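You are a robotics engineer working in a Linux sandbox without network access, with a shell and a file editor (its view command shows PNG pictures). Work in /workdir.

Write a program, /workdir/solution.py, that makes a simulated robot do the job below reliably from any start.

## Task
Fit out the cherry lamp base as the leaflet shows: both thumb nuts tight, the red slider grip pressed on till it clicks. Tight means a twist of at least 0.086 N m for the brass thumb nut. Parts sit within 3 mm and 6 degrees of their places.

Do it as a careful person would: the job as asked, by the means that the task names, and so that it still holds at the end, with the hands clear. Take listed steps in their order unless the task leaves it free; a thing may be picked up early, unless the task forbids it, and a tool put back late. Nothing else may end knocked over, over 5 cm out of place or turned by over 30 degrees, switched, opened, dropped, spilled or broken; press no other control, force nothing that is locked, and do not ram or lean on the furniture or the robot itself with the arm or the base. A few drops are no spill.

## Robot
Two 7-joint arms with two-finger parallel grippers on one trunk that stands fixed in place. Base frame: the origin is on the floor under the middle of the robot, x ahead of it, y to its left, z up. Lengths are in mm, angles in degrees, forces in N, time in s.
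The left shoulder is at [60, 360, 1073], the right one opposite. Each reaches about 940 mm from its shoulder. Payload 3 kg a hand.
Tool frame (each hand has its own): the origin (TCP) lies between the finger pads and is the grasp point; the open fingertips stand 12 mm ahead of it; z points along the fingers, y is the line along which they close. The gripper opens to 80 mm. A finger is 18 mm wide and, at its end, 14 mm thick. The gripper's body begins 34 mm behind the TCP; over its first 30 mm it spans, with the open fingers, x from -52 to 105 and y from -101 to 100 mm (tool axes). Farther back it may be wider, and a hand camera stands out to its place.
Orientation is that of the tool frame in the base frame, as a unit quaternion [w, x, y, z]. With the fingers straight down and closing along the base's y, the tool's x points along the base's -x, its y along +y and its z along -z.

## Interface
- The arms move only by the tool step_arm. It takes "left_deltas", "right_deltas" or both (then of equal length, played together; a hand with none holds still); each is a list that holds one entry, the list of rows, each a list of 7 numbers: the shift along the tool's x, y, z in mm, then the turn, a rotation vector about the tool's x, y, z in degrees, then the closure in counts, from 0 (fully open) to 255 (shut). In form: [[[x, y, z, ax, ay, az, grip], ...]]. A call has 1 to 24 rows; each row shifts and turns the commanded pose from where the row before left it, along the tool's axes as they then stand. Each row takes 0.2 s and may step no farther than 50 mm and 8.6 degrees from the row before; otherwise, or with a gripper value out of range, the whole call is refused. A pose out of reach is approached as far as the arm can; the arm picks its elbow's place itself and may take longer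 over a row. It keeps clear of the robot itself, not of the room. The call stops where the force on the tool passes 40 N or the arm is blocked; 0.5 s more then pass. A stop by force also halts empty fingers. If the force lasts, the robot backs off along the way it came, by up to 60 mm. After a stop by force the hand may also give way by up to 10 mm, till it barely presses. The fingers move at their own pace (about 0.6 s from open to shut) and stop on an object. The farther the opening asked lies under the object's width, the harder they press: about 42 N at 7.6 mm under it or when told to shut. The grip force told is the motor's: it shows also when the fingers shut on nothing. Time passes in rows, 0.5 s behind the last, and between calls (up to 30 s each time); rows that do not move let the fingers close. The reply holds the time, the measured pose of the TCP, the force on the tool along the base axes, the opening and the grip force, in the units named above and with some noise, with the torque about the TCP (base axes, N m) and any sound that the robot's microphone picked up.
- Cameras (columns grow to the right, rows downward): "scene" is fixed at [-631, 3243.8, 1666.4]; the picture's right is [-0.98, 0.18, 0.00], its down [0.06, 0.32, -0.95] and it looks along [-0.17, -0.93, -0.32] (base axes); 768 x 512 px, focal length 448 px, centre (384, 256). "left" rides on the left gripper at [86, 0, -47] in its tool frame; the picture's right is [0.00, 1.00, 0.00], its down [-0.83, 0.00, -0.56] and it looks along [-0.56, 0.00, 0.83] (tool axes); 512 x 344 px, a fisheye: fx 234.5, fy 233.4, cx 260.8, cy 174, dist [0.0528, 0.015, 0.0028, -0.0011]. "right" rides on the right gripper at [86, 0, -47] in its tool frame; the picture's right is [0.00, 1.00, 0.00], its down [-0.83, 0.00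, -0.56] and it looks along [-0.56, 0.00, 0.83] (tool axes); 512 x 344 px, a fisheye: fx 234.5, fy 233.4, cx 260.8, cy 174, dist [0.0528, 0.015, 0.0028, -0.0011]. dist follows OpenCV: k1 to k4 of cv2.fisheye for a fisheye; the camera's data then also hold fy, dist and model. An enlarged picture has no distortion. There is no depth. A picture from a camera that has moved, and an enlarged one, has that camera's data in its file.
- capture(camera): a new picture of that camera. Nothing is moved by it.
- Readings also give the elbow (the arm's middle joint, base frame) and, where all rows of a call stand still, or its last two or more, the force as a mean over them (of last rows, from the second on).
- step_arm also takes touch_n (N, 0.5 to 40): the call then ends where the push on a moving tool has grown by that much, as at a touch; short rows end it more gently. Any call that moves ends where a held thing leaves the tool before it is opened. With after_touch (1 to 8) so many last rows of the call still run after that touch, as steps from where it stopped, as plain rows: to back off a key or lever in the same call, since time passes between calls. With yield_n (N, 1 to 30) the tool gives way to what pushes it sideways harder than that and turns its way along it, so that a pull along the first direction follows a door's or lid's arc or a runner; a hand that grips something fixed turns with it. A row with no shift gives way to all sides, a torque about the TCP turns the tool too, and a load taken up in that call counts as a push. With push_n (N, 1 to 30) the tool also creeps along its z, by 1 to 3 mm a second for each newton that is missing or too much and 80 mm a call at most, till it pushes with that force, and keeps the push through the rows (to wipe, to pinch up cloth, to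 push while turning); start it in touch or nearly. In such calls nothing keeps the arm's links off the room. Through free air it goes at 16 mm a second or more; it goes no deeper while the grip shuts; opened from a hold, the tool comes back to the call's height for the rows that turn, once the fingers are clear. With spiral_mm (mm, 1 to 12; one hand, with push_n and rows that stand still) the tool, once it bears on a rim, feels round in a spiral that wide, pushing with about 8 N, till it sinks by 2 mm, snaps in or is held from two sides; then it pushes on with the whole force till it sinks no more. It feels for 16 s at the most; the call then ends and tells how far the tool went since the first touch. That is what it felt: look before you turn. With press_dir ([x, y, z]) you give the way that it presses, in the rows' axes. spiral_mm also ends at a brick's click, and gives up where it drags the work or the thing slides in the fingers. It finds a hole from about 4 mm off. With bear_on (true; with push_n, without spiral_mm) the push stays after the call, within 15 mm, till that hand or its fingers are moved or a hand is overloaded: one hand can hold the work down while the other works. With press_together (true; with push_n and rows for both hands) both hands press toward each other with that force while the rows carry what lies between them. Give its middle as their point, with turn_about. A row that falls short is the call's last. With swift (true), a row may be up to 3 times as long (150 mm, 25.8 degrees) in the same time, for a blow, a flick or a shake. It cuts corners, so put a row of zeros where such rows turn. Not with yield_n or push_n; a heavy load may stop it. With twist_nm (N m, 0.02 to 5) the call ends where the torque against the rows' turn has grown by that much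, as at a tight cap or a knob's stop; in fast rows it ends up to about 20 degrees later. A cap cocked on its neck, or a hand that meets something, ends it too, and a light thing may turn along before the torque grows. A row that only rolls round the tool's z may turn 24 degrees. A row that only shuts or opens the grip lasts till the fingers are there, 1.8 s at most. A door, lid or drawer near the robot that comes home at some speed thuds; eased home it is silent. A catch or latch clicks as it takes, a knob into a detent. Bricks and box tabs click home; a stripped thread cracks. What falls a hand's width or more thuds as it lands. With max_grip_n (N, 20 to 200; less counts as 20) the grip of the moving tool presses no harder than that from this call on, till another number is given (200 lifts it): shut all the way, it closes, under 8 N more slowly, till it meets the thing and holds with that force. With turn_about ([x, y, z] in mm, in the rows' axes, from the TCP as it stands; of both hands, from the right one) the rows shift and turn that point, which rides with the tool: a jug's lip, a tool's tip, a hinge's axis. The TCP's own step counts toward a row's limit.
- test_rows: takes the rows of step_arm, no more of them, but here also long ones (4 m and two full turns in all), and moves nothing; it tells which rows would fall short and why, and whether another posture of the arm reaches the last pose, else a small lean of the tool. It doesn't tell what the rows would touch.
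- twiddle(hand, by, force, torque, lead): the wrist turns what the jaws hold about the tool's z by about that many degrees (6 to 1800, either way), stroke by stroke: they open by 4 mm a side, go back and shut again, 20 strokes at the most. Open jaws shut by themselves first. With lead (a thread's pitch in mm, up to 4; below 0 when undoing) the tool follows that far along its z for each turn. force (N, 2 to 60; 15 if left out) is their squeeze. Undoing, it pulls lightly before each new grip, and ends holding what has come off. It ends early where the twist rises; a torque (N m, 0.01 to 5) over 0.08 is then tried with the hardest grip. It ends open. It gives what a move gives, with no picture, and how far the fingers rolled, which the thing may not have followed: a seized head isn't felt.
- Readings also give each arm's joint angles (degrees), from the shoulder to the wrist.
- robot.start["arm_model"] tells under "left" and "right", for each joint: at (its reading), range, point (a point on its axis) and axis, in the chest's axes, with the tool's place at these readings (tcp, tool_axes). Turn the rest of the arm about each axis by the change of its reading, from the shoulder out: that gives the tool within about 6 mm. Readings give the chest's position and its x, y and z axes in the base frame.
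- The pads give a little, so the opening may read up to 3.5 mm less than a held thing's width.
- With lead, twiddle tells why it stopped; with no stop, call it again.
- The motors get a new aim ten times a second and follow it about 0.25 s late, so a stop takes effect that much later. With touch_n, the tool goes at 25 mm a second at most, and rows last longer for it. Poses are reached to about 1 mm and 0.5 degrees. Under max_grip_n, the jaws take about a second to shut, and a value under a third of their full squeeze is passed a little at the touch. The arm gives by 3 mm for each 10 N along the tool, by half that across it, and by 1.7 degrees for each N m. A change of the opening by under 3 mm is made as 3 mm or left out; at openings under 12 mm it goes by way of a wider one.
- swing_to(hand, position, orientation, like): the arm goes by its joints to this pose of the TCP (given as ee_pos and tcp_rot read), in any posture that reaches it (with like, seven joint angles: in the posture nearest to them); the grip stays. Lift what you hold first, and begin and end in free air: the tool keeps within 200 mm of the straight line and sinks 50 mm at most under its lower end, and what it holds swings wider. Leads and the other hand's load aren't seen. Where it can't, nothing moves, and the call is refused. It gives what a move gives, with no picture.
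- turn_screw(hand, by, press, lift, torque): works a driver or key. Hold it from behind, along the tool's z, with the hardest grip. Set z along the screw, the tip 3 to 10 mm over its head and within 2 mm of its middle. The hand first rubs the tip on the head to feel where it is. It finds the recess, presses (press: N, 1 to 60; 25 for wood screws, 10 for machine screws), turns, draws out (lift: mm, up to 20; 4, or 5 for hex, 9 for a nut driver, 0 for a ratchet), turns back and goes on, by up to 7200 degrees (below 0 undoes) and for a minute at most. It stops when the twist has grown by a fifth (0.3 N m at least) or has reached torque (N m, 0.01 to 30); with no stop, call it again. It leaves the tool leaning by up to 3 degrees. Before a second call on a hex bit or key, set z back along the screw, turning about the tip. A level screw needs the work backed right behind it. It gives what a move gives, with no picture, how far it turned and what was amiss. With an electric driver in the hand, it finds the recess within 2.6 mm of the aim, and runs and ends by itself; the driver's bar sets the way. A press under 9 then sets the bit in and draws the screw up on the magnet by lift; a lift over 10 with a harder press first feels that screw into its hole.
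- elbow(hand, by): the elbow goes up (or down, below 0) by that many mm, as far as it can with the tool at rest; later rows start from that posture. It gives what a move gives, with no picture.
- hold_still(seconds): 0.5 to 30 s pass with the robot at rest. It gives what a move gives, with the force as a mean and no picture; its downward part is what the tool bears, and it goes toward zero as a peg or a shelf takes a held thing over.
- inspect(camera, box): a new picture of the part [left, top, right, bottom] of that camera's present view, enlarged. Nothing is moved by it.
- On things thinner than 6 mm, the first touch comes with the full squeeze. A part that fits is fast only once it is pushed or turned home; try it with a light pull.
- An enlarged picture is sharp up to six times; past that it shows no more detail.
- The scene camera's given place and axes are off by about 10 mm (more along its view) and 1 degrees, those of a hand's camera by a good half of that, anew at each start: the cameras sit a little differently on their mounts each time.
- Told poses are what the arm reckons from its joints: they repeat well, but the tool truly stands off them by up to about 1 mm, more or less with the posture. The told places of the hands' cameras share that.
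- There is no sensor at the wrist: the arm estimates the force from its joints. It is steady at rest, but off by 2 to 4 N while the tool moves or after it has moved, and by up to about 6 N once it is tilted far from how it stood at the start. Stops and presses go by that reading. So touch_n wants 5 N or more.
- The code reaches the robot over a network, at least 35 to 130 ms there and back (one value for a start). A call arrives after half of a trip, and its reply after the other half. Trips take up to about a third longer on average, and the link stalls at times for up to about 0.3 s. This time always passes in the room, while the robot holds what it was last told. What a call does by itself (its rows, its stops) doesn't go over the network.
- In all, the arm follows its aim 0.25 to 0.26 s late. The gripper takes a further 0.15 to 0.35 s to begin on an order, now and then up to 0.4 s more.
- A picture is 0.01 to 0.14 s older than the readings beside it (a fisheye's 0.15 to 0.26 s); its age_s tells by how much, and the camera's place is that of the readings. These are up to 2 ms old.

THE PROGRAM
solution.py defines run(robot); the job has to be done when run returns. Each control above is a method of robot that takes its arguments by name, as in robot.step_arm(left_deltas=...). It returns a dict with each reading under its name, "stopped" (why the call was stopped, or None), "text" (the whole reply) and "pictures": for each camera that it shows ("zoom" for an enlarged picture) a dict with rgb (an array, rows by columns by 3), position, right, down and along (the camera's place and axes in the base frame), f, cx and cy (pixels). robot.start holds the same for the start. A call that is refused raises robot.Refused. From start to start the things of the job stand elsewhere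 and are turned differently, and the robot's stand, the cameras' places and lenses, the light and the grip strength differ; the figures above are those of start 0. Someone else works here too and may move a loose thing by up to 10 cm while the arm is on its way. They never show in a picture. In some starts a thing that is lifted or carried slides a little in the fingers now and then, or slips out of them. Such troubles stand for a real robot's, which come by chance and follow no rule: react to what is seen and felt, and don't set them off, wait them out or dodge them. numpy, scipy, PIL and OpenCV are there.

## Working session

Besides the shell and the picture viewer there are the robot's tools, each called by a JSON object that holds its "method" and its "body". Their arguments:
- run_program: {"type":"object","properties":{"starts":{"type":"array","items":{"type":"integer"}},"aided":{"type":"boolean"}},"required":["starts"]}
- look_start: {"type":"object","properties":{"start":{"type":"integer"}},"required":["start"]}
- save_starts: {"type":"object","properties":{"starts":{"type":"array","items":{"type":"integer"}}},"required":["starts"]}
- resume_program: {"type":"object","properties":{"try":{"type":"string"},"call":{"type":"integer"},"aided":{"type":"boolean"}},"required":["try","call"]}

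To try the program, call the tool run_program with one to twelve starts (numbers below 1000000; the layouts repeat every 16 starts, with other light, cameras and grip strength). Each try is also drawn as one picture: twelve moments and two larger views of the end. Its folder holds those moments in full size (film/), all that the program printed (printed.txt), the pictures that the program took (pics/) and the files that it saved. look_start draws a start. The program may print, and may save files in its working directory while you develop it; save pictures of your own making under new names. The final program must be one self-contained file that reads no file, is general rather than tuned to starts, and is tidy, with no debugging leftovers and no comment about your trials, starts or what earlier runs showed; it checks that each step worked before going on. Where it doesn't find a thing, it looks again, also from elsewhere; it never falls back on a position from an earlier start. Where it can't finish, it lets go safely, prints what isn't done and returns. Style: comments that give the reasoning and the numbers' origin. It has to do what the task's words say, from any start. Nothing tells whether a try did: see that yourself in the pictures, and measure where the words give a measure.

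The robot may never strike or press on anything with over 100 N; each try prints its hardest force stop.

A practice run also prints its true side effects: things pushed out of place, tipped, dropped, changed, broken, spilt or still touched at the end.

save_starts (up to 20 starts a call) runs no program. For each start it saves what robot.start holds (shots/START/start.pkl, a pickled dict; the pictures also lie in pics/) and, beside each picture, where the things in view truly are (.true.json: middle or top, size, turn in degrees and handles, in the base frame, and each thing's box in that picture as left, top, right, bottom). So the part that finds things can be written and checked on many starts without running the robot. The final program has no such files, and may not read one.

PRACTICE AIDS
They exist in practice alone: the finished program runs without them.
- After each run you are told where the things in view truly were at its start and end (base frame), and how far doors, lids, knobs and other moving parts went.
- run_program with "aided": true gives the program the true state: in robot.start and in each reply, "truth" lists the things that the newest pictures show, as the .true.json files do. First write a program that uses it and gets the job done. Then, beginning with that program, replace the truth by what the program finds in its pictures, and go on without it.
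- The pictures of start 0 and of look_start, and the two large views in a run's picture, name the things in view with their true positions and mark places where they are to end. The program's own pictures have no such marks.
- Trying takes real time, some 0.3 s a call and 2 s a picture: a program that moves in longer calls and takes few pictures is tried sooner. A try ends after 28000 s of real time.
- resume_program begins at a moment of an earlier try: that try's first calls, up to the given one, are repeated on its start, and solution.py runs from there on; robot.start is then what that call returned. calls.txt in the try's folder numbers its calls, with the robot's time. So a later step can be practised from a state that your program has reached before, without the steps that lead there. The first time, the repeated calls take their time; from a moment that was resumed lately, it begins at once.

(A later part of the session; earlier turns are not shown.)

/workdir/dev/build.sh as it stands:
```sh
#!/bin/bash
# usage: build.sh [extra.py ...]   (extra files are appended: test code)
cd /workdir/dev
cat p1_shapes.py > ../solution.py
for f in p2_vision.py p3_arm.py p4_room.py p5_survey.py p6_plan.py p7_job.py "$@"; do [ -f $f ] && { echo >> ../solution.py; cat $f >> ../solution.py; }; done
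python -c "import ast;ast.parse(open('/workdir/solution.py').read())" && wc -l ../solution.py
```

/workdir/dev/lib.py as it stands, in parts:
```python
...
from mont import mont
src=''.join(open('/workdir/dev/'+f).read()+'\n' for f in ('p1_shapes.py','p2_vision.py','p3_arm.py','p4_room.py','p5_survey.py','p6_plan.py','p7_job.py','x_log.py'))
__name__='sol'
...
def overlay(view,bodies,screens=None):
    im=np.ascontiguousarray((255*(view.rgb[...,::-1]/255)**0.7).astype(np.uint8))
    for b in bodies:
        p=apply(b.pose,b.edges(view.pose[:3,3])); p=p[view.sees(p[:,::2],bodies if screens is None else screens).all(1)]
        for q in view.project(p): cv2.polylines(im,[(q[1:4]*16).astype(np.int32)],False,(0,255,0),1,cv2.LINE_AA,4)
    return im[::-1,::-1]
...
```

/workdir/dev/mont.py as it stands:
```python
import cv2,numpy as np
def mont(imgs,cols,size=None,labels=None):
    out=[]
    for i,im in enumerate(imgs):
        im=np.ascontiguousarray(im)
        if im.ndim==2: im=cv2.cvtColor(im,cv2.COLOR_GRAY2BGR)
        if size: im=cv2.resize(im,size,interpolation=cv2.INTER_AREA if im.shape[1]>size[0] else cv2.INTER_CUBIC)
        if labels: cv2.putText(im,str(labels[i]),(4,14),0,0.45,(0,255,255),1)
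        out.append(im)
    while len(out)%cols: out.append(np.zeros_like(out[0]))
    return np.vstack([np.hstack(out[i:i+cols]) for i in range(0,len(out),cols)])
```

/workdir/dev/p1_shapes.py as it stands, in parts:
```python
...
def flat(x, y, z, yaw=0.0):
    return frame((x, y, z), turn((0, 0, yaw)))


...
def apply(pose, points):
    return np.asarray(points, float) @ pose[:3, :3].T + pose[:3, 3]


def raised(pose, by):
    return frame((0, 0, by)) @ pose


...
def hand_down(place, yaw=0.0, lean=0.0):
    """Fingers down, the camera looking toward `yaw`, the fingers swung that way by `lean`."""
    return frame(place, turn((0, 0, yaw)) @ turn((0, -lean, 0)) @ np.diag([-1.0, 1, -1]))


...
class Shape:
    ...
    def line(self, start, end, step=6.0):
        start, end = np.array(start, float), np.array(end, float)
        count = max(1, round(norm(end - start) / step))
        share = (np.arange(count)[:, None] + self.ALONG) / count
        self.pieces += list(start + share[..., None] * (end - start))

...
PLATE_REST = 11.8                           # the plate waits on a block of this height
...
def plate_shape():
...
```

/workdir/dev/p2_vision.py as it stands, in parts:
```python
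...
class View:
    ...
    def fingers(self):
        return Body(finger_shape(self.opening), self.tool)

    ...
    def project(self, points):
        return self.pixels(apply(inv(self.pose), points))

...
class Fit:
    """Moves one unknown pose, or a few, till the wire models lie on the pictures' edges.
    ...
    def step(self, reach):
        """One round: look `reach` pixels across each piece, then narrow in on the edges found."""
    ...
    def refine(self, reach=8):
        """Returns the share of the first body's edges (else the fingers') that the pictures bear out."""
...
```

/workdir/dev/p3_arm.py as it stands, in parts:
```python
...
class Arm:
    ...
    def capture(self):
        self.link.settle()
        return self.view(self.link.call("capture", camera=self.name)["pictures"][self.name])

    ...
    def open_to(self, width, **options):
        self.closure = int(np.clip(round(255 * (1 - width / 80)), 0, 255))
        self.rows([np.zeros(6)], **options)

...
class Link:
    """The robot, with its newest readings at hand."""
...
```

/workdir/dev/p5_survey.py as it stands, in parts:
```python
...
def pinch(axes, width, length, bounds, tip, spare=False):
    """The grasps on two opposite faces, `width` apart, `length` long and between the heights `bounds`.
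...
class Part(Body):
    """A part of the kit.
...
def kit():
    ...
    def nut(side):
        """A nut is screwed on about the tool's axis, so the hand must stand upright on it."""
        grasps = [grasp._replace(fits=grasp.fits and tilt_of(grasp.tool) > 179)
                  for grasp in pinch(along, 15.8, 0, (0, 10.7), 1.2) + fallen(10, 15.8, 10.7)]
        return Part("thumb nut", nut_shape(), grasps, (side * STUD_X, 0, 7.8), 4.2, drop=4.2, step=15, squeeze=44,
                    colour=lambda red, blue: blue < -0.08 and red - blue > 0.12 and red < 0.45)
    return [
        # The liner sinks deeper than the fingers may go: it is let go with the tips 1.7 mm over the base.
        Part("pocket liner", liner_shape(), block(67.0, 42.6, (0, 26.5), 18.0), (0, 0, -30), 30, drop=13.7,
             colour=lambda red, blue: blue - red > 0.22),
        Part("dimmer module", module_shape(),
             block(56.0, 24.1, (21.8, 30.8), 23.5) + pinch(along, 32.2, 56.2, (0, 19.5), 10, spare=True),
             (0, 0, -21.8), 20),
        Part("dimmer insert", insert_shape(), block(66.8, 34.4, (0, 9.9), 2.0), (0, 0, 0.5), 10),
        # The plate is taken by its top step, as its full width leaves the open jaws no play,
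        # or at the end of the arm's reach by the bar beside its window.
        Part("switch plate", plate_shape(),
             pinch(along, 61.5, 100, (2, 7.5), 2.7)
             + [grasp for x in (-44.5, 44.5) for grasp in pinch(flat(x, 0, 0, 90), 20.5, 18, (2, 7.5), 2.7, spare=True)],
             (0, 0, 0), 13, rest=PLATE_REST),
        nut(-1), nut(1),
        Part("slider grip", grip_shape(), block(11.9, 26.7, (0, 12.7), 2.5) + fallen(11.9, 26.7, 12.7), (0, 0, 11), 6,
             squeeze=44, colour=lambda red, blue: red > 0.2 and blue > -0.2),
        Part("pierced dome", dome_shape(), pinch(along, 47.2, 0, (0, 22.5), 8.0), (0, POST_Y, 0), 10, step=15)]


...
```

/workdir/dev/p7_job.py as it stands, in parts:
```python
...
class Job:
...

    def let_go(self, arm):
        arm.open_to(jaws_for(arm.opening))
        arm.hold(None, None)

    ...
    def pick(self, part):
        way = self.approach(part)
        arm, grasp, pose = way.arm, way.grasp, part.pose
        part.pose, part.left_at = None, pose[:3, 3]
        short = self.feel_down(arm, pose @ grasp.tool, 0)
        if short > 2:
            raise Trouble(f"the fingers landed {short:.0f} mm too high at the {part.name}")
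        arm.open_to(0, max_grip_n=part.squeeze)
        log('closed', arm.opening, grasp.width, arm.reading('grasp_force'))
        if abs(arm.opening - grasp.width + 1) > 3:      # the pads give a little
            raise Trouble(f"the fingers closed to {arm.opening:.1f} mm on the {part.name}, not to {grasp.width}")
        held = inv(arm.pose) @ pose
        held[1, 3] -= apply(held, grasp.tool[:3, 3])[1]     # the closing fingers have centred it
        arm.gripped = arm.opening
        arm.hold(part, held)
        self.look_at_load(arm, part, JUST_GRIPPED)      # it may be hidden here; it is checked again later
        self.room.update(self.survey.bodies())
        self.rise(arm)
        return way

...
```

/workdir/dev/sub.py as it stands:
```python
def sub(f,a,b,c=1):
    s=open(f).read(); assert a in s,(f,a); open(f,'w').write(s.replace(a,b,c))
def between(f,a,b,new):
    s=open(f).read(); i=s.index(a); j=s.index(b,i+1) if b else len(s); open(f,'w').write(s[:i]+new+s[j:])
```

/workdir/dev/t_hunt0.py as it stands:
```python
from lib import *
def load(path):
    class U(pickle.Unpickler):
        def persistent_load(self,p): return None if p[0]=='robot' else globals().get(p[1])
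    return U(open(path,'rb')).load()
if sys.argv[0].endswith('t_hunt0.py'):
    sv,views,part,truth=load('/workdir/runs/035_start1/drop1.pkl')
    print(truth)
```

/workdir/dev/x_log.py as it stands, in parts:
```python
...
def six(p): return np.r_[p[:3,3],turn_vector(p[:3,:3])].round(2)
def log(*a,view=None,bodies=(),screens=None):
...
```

{"method": "resume_program", "body": {"try": "041_start63", "call": 248}}

```text
start 63: the program ran to its end; ended at 280 s after 7 calls; force stops 0; side effects: none; picture: runs/043_start63/film.png
truly, at the start (base frame, mm): cherry lamp base middle [772.0, -163.0, 785.0], turned -90.0 degrees; pocket liner middle [719.0, 83.0, 753.0], turned -172.0 degrees; dimmer module middle [603.0, 86.0, 760.0], turned -168.0 degrees; dimmer insert middle [586.0, -177.0, 745.0], turned 46.0 degrees; stepped switch plate middle [792.0, -412.0, 756.0], turned 0.0 degrees; pierced dome middle [607.0, -321.0, 758.0], turned 137.0 degrees; brass thumb nut middle [897.0, -281.0, 745.0], turned -118.0 degrees; slider grip middle [658.0, -122.0, 746.0], turned -74.0 degrees; dusting brush middle [662.0, 160.0, 775.0], turned -90.0 degrees; filler wax stick middle [652.0, 220.0, 771.0], turned -90.0 degrees; small buffing block middle [587.0, 200.0, 758.0], turned -84.0 degrees; sealed polish flask middle [712.0, 215.0, 776.0], turned -90.0 degrees; sealed wax pot middle [787.0, 210.0, 757.0], turned -90.0 degrees; care caddy middle [711.0, 375.0, 755.0], turned -90.0 degrees
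truly, at the end (base frame, mm): cherry lamp base middle [776.0, -163.0, 785.0], turned -89.0 degrees; dimmer module middle [750.0, -163.0, 783.0], turned 91.0 degrees; dimmer insert middle [750.0, -162.0, 791.0], turned -89.0 degrees; stepped switch plate middle [750.0, -163.0, 790.0], turned -89.0 degrees; pierced dome middle [607.0, -321.0, 758.0], turned 137.0 degrees; slider grip middle [658.0, -122.0, 746.0], turned -74.0 degrees; leaflet middle [1028.0, -202.0, 873.0], turned -88.0 degrees; dusting brush middle [662.0, 160.0, 775.0], turned -90.0 degrees; sealed wax pot middle [787.0, 210.0, 757.0], turned -90.0 degrees; sealed polish flask middle [712.0, 215.0, 776.0], turned -90.0 degrees; filler wax stick middle [652.0, 220.0, 771.0], turned -90.0 degrees; small buffing block middle [587.0, 200.0, 758.0], turned -84.0 degrees
(0, 0, 0, 0, 0, 0, 48) {} [747.5, -162.5, 805.3] [-0.6, -0.4, 11.3] 64.8 0.0 None
(0, 0, 0, 0, 0, 0, 38) {} [747.3, -162.6, 805.4] [0.0, 0.7, 2.0] 67.5 0.0 None
(0, 0, 0, 0, 0, 0, 29) {} [747.3, -162.6, 805.3] [0.1, 0.7, 2.0] 70.5 0.0 None
(0, 0, 0, 0, 0, 0, 19) {} [747.3, -162.7, 805.3] [0.2, 0.6, 2.0] 73.5 0.1 None
(0, 0, 0, 0, 0, 0, 10) {} [747.3, -162.7, 805.3] [0.0, 0.7, 2.1] 76.5 0.0 None
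(0, 0, 0, 0, 0, 0, 0) {} [747.3, -162.7, 805.3] [0.2, 0.8, 2.1] 79.5 0.0 None
```

```bash
cd /workdir/dev; cat > x_t6.py <<'E'

def run(robot):
    def go(*row,**k):
        r=robot.step_arm(right_deltas=[[list(row)]],**k)
        print(row,k,r['right_ee_pos'],r['right_tcp_rot'],r['right_force'],r['right_ft_torque'],r['right_grip_width'],r['right_grasp_force'],r['stopped'] and r['stopped'][:90])
    g=hand_down((800,75,905),-90,42)
    x,y,z,w=Rotation.from_matrix(g[:3,:3]).as_quat()
    r=robot.swing_to(hand='left',position=[600,200,1000],orientation=[w,x,y,z])
    r=robot.swing_to(hand='left',position=g[:3,3].tolist(),orientation=[w,x,y,z]); print(r['stopped'])
    robot.hold_still(seconds=1)
    robot.capture(camera='left')
    robot.inspect(camera='left',box=[190,120,330,260])
    go(0,0,0,0,0,0,48)
    robot.inspect(camera='left',box=[190,120,330,260])
    go(0,0,0,0,0,0,0)
    robot.inspect(camera='left',box=[190,120,330,260])
E
./build.sh x_log.py x_t6.py
```

```text
2291 ../solution.py
```

{"method": "resume_program", "body": {"try": "041_start63", "call": 248}}

```text
start 63: the program ran to its end; ended at 282 s after 9 calls; force stops 0; side effects: none; picture: runs/044_start63/film.png
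truly, at the start (base frame, mm): cherry lamp base middle [772.0, -163.0, 785.0], turned -90.0 degrees; pocket liner middle [719.0, 83.0, 753.0], turned -172.0 degrees; dimmer module middle [603.0, 86.0, 760.0], turned -168.0 degrees; dimmer insert middle [586.0, -177.0, 745.0], turned 46.0 degrees; stepped switch plate middle [792.0, -412.0, 756.0], turned 0.0 degrees; pierced dome middle [607.0, -321.0, 758.0], turned 137.0 degrees; brass thumb nut middle [897.0, -281.0, 745.0], turned -118.0 degrees; slider grip middle [658.0, -122.0, 746.0], turned -74.0 degrees; dusting brush middle [662.0, 160.0, 775.0], turned -90.0 degrees; filler wax stick middle [652.0, 220.0, 771.0], turned -90.0 degrees; small buffing block middle [587.0, 200.0, 758.0], turned -84.0 degrees; sealed polish flask middle [712.0, 215.0, 776.0], turned -90.0 degrees; sealed wax pot middle [787.0, 210.0, 757.0], turned -90.0 degrees; care caddy middle [711.0, 375.0, 755.0], turned -90.0 degrees
truly, at the end (base frame, mm): cherry lamp base middle [772.0, -163.0, 785.0], turned -90.0 degrees; dimmer module middle [746.0, -162.0, 783.0], turned 90.0 degrees; dimmer insert middle [746.0, -163.0, 791.0], turned -90.0 degrees; stepped switch plate middle [746.0, -163.0, 790.0], turned -89.0 degrees; pierced dome middle [607.0, -321.0, 758.0], turned 137.0 degrees; brass thumb nut middle [897.0, -281.0, 745.0], turned -118.0 degrees; brass thumb nut middle [888.0, -224.0, 745.0], turned -96.0 degrees; slider grip middle [658.0, -122.0, 746.0], turned -74.0 degrees; sealed wax pot middle [787.0, 210.0, 757.0], turned -90.0 degrees; dusting brush middle [662.0, 160.0, 775.0], turned -90.0 degrees; sealed polish flask middle [712.0, 215.0, 776.0], turned -90.0 degrees; leaflet middle [1028.0, -202.0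, 873.0], turned -88.0 degrees; small buffing block middle [587.0, 200.0, 758.0], turned -84.0 degrees; care caddy middle [711.0, 375.0, 755.0], turned -90.0 degrees; leaflet middle [1021.0, 460.0, 873.0], turned -90.0 degrees
None
(0, 0, 0, 0, 0, 0, 48) {} [746.4, -162.4, 800.1] [-0.001, 0.705, 0.71, 0.003] [0.5, 0.3, 1.0] [-0.17, 0.12, 0.03] 64.8 0.1 None
(0, 0, 0, 0, 0, 0, 0) {} [746.1, -161.3, 800.3] [-0.001, 0.705, 0.71, 0.003] [0.4, -0.1, 0.6] [-0.06, 0.08, 0.05] 79.8 0.1 None
```

```bash
cd /workdir/dev; python - <<'E'
import cv2,glob
from mont import mont
fs=sorted(glob.glob('/workdir/runs/044_start63/pics/*.png')); fs=[f for f in fs if 'zoom' in f]; print(fs)
ims=[cv2.imread(f)[::-1,::-1].copy() for f in fs]
cv2.imwrite('v.png',mont(ims,3,(512,512),['a','b','c']))
E
```

```text
['/workdir/runs/044_start63/pics/288_zoom.png', '/workdir/runs/044_start63/pics/290_zoom.png', '/workdir/runs/044_start63/pics/292_zoom.png']
```

View /workdir/dev/v.png

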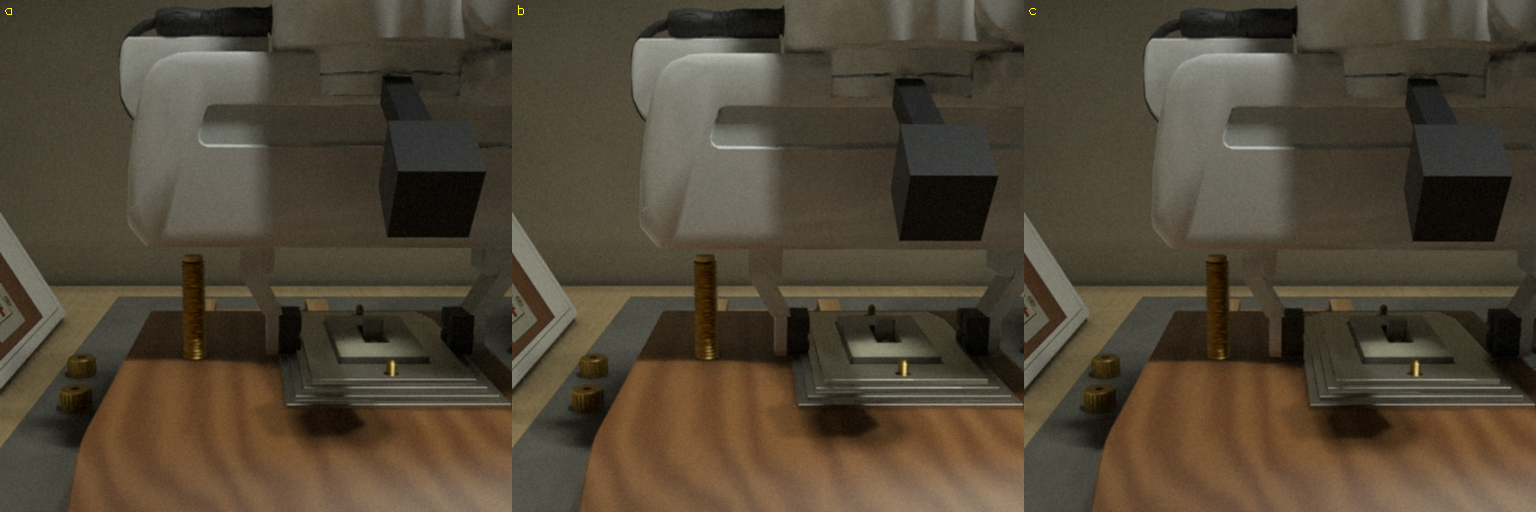

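```bash
cd /workdir/dev; cat > x_t6.py <<'E'

def run(robot):
    link=Link(robot); link.last=dict(robot.start); 
    st={'g':255}
    def go(dz,g=None,**k):
        if g is not None: st['g']=g
        r=robot.step_arm(right_deltas=[[[0,0,-dz,0,0,0,st['g']]]],**k); st['r']=r
        return f"z{r['right_ee_pos'][2]-12-785.6:.1f} x{r['right_ee_pos'][0]-746.4:.1f} f{r['right_force'][2]:.0f} w{r['right_grip_width']}"+(' STOP'+r['stopped'][58:72] if r['stopped'] else '')
    def to(h): return go(h-(st['r']['right_ee_pos'][2]-12-785.6))
    print(go(3)); print(go(0,33)); 
    for h in (2.0,2.5,3,3.5,4,4.5,5,5.5,6,2.0,2.5,3,3.5,4,4.5):
        to(h+3); to(h); a=to(h); b=go(0,255,max_grip_n=30); c=go(-1); d=go(0,33)
        print(h,'|',a,'| shut',b,'| press',c,'| open',d)
E
./build.sh x_log.py x_t6.py
```

```text
2288 ../solution.py
```

{"method": "resume_program", "body": {"try": "041_start63", "call": 248}}

```text
start 63: the program ran to its end; ended at 360 s after 92 calls; force stops 1, the hardest at 299 N; side effects: none; picture: runs/045_start63/film.png
truly, at the start (base frame, mm): cherry lamp base middle [772.0, -163.0, 785.0], turned -90.0 degrees; pocket liner middle [719.0, 83.0, 753.0], turned -172.0 degrees; dimmer module middle [603.0, 86.0, 760.0], turned -168.0 degrees; dimmer insert middle [586.0, -177.0, 745.0], turned 46.0 degrees; stepped switch plate middle [792.0, -412.0, 756.0], turned 0.0 degrees; pierced dome middle [607.0, -321.0, 758.0], turned 137.0 degrees; brass thumb nut middle [897.0, -281.0, 745.0], turned -118.0 degrees; slider grip middle [658.0, -122.0, 746.0], turned -74.0 degrees; dusting brush middle [662.0, 160.0, 775.0], turned -90.0 degrees; filler wax stick middle [652.0, 220.0, 771.0], turned -90.0 degrees; small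 buffing block middle [587.0, 200.0, 758.0], turned -84.0 degrees; sealed polish flask middle [712.0, 215.0, 776.0], turned -90.0 degrees; sealed wax pot middle [787.0, 210.0, 757.0], turned -90.0 degrees; care caddy middle [711.0, 375.0, 755.0], turned -90.0 degrees
truly, at the end (base frame, mm): cherry lamp base middle [772.0, -162.0, 785.0], turned -91.0 degrees; dimmer module middle [746.0, -160.0, 783.0], turned 89.0 degrees; dimmer insert middle [746.0, -161.0, 791.0], turned -90.0 degrees; stepped switch plate middle [746.0, -161.0, 790.0], turned -90.0 degrees; pierced dome middle [607.0, -321.0, 758.0], turned 137.0 degrees; slider grip middle [658.0, -122.0, 746.0], turned -74.0 degrees; leaflet middle [1028.0, -202.0, 873.0], turned -88.0 degrees; dusting brush middle [662.0, 160.0, 775.0], turned -90.0 degrees; sealed wax pot middle [787.0, 210.0, 757.0], turned -90.0 degrees; sealed polish flask middle [712.0, 215.0, 776.0], turned -90.0 degrees; filler wax stick middle [652.0, 220.0, 771.0], turned -90.0 degrees; small buffing block middle [587.0, 200.0, 758.0], turned -84.0 degrees
z5.0 x-0.1 f0 w61.8
z5.9 x-0.1 f1 w69.6
2.0 | z2.7 x0.0 f5 w69.6 | shut z2.7 x0.1 f4 w61.8 | press z2.6 x0.2 f5 w61.8 | open z3.0 x-1.1 f4 w69.6 STOPd its limit at
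2.5 | z2.8 x-1.1 f3 w69.6 | shut z2.7 x-0.8 f4 w61.8 | press z2.7 x-0.8 f5 w61.8 | open z2.6 x-0.6 f6 w69.9
3 | z3.1 x-0.6 f2 w69.9 | shut z3.2 x-0.9 f2 w61.8 | press z3.2 x-0.7 f5 w61.8 | open z3.0 x-0.6 f3 w69.9
3.5 | z3.0 x-1.2 f1 w69.9 | shut z3.1 x-1.2 f1 w61.8 | press z3.1 x-1.1 f3 w61.8 | open z2.7 x-1.1 f2 w69.6
4 | z3.4 x-1.2 f0 w69.9 | shut z3.5 x-1.1 f0 w61.8 | press z3.5 x-1.1 f5 w61.8 | open z2.7 x-1.2 f2 w69.6
4.5 | z4.1 x-1.4 f1 w69.6 | shut z4.1 x-1.3 f1 w61.8 | press z4.1 x-1.1 f4 w61.8 | open z2.8 x-0.8 f1 w69.6
5 | z5.3 x-1.0 f1 w69.6 | shut z5.3 x-1.0 f1 w61.8 | press z5.3 x-0.8 f3 w61.8 | open z3.7 x-1.2 f1 w69.6
5.5 | z5.0 x-0.9 f2 w69.6 | shut z5.1 x-0.9 f2 w61.8 | press z5.1 x-0.7 f4 w61.8 | open z4.1 x-1.3 f2 w69.6
6 | z6.1 x-1.2 f1 w69.6 | shut z6.2 x-1.1 f1 w61.8 | press z6.2 x-1.0 f2 w61.8 | open z5.0 x-1.0 f2 w69.9
2.0 | z2.6 x-0.7 f3 w69.6 | shut z2.7 x-1.0 f4 w61.8 | press z2.7 x-0.9 f6 w61.8 | open z2.7 x-1.1 f1 w69.6
2.5 | z2.7 x-1.1 f1 w69.6 | shut z2.9 x-1.1 f1 w61.8 | press z2.9 x-0.9 f5 w61.8 | open z2.6 x-0.8 f3 w69.6
3 | z3.1 x-1.3 f1 w69.9 | shut z3.1 x-1.3 f1 w61.8 | press z3.1 x-1.1 f3 w61.8 | open z2.8 x-1.1 f4 w69.9
3.5 | z3.3 x-1.1 f1 w69.9 | shut z3.3 x-0.8 f2 w61.8 | press z3.3 x-0.8 f2 w61.8 | open z2.9 x-0.8 f2 w69.9
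4 | z3.6 x-0.7 f2 w69.9 | shut z3.7 x-0.8 f5 w61.8 | press z3.7 x-0.6 f4 w61.8 | open z2.9 x-0.7 f3 w69.6
4.5 | z4.0 x-0.8 f2 w69.6 | shut z4.0 x-0.8 f2 w61.8 | press z4.0 x-0.6 f5 w61.8 | open z2.8 x-0.6 f2 w69.9
```

```bash
cd /workdir/dev; python - <<'E'
from sub import *
f='p7_job.py'
sub(f,'''    def let_go(self, arm):
''','''    def ease(self, arm):
        """Takes any downward push off the hand: fingertips that slide on a thin rim under load catch hard."""
        push = (arm.pose - arm.aim)[2, 3]
        if push > 0:
            arm.line(raised(arm.aim, push + 0.5))

    def let_go(self, arm):
        self.ease(arm)
''')
sub(f,'''        arm.open_to(0, max_grip_n=part.squeeze)
        log('closed\'''','''        self.ease(arm)
        arm.open_to(0, max_grip_n=part.squeeze)
        log('closed\'''')
f='p5_survey.py'
between(f,'''        # The plate is taken by its top step''','''        nut(-1), nut(1)''','''        # The plate is taken by its top step, as its full width leaves the open jaws no play, or at the end
        # of the arm's reach by the bar beside its window. The tips stay 1.4 mm over its lowest step.
        Part("switch plate", plate_shape(),
             pinch(along, 61.5, 100, (2, 7.5), 3.3)
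             + [grasp for x in (-44.5, 44.5) for grasp in pinch(flat(x, 0, 0, 90), 20.5, 18, (2, 7.5), 3.3, spare=True)],
             (0, 0, 0), 13, drop=1.2, rest=PLATE_REST),
''')
E
cat > t13.py <<'E'
from t_hunt0 import *
ims=[]
for s in map(int,sys.argv[2:]):
    job=load(sorted(glob.glob(f'/workdir/runs/{int(sys.argv[1]):03d}_start{s}/state_c*.pkl'),key=lambda f:int(f.split('_c')[-1][:-4]))[0])
    for a in job.arms:
        v=a.finger_view; keep=a.camera_error
        f=Fit([],[],camera=(.01,)*6,finger_views=[v]); f.refine(4)
        print(s,a.name,six(keep),round(f.support[-1],2))
        a.camera_error=keep
        ims.append(overlay(v,[v.fingers()],[]) if 0 else None)
        im=np.ascontiguousarray((255*(v.rgb[...,::-1]/255)**0.6).astype(np.uint8))
        b=v.fingers()
        for q in v.project(apply(b.pose,np.array(b.shape.pieces))): cv2.polylines(im,[(q[1:4]*16).astype(np.int32)],False,(0,255,0),1,cv2.LINE_AA,4)
        ims[-1]=im[::-1,::-1].copy()
cv2.imwrite('v.png',mont(ims,2,(760,532),[str(i) for i in range(len(ims))]))
E
python t13.py 41 66 64
```

```text
66 left [ 7.02 -4.4   6.09 -0.35  0.08 -0.9 ] 0.38
66 right [ 0.43 -1.19  7.27  0.71 -0.4   0.21] 0.86
64 left [-1.31 -8.77 -5.99 -0.32  0.37 -0.84] 0.89
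64 right [-1.29 -3.71  6.78  0.1  -0.5   0.63] 0.79
```

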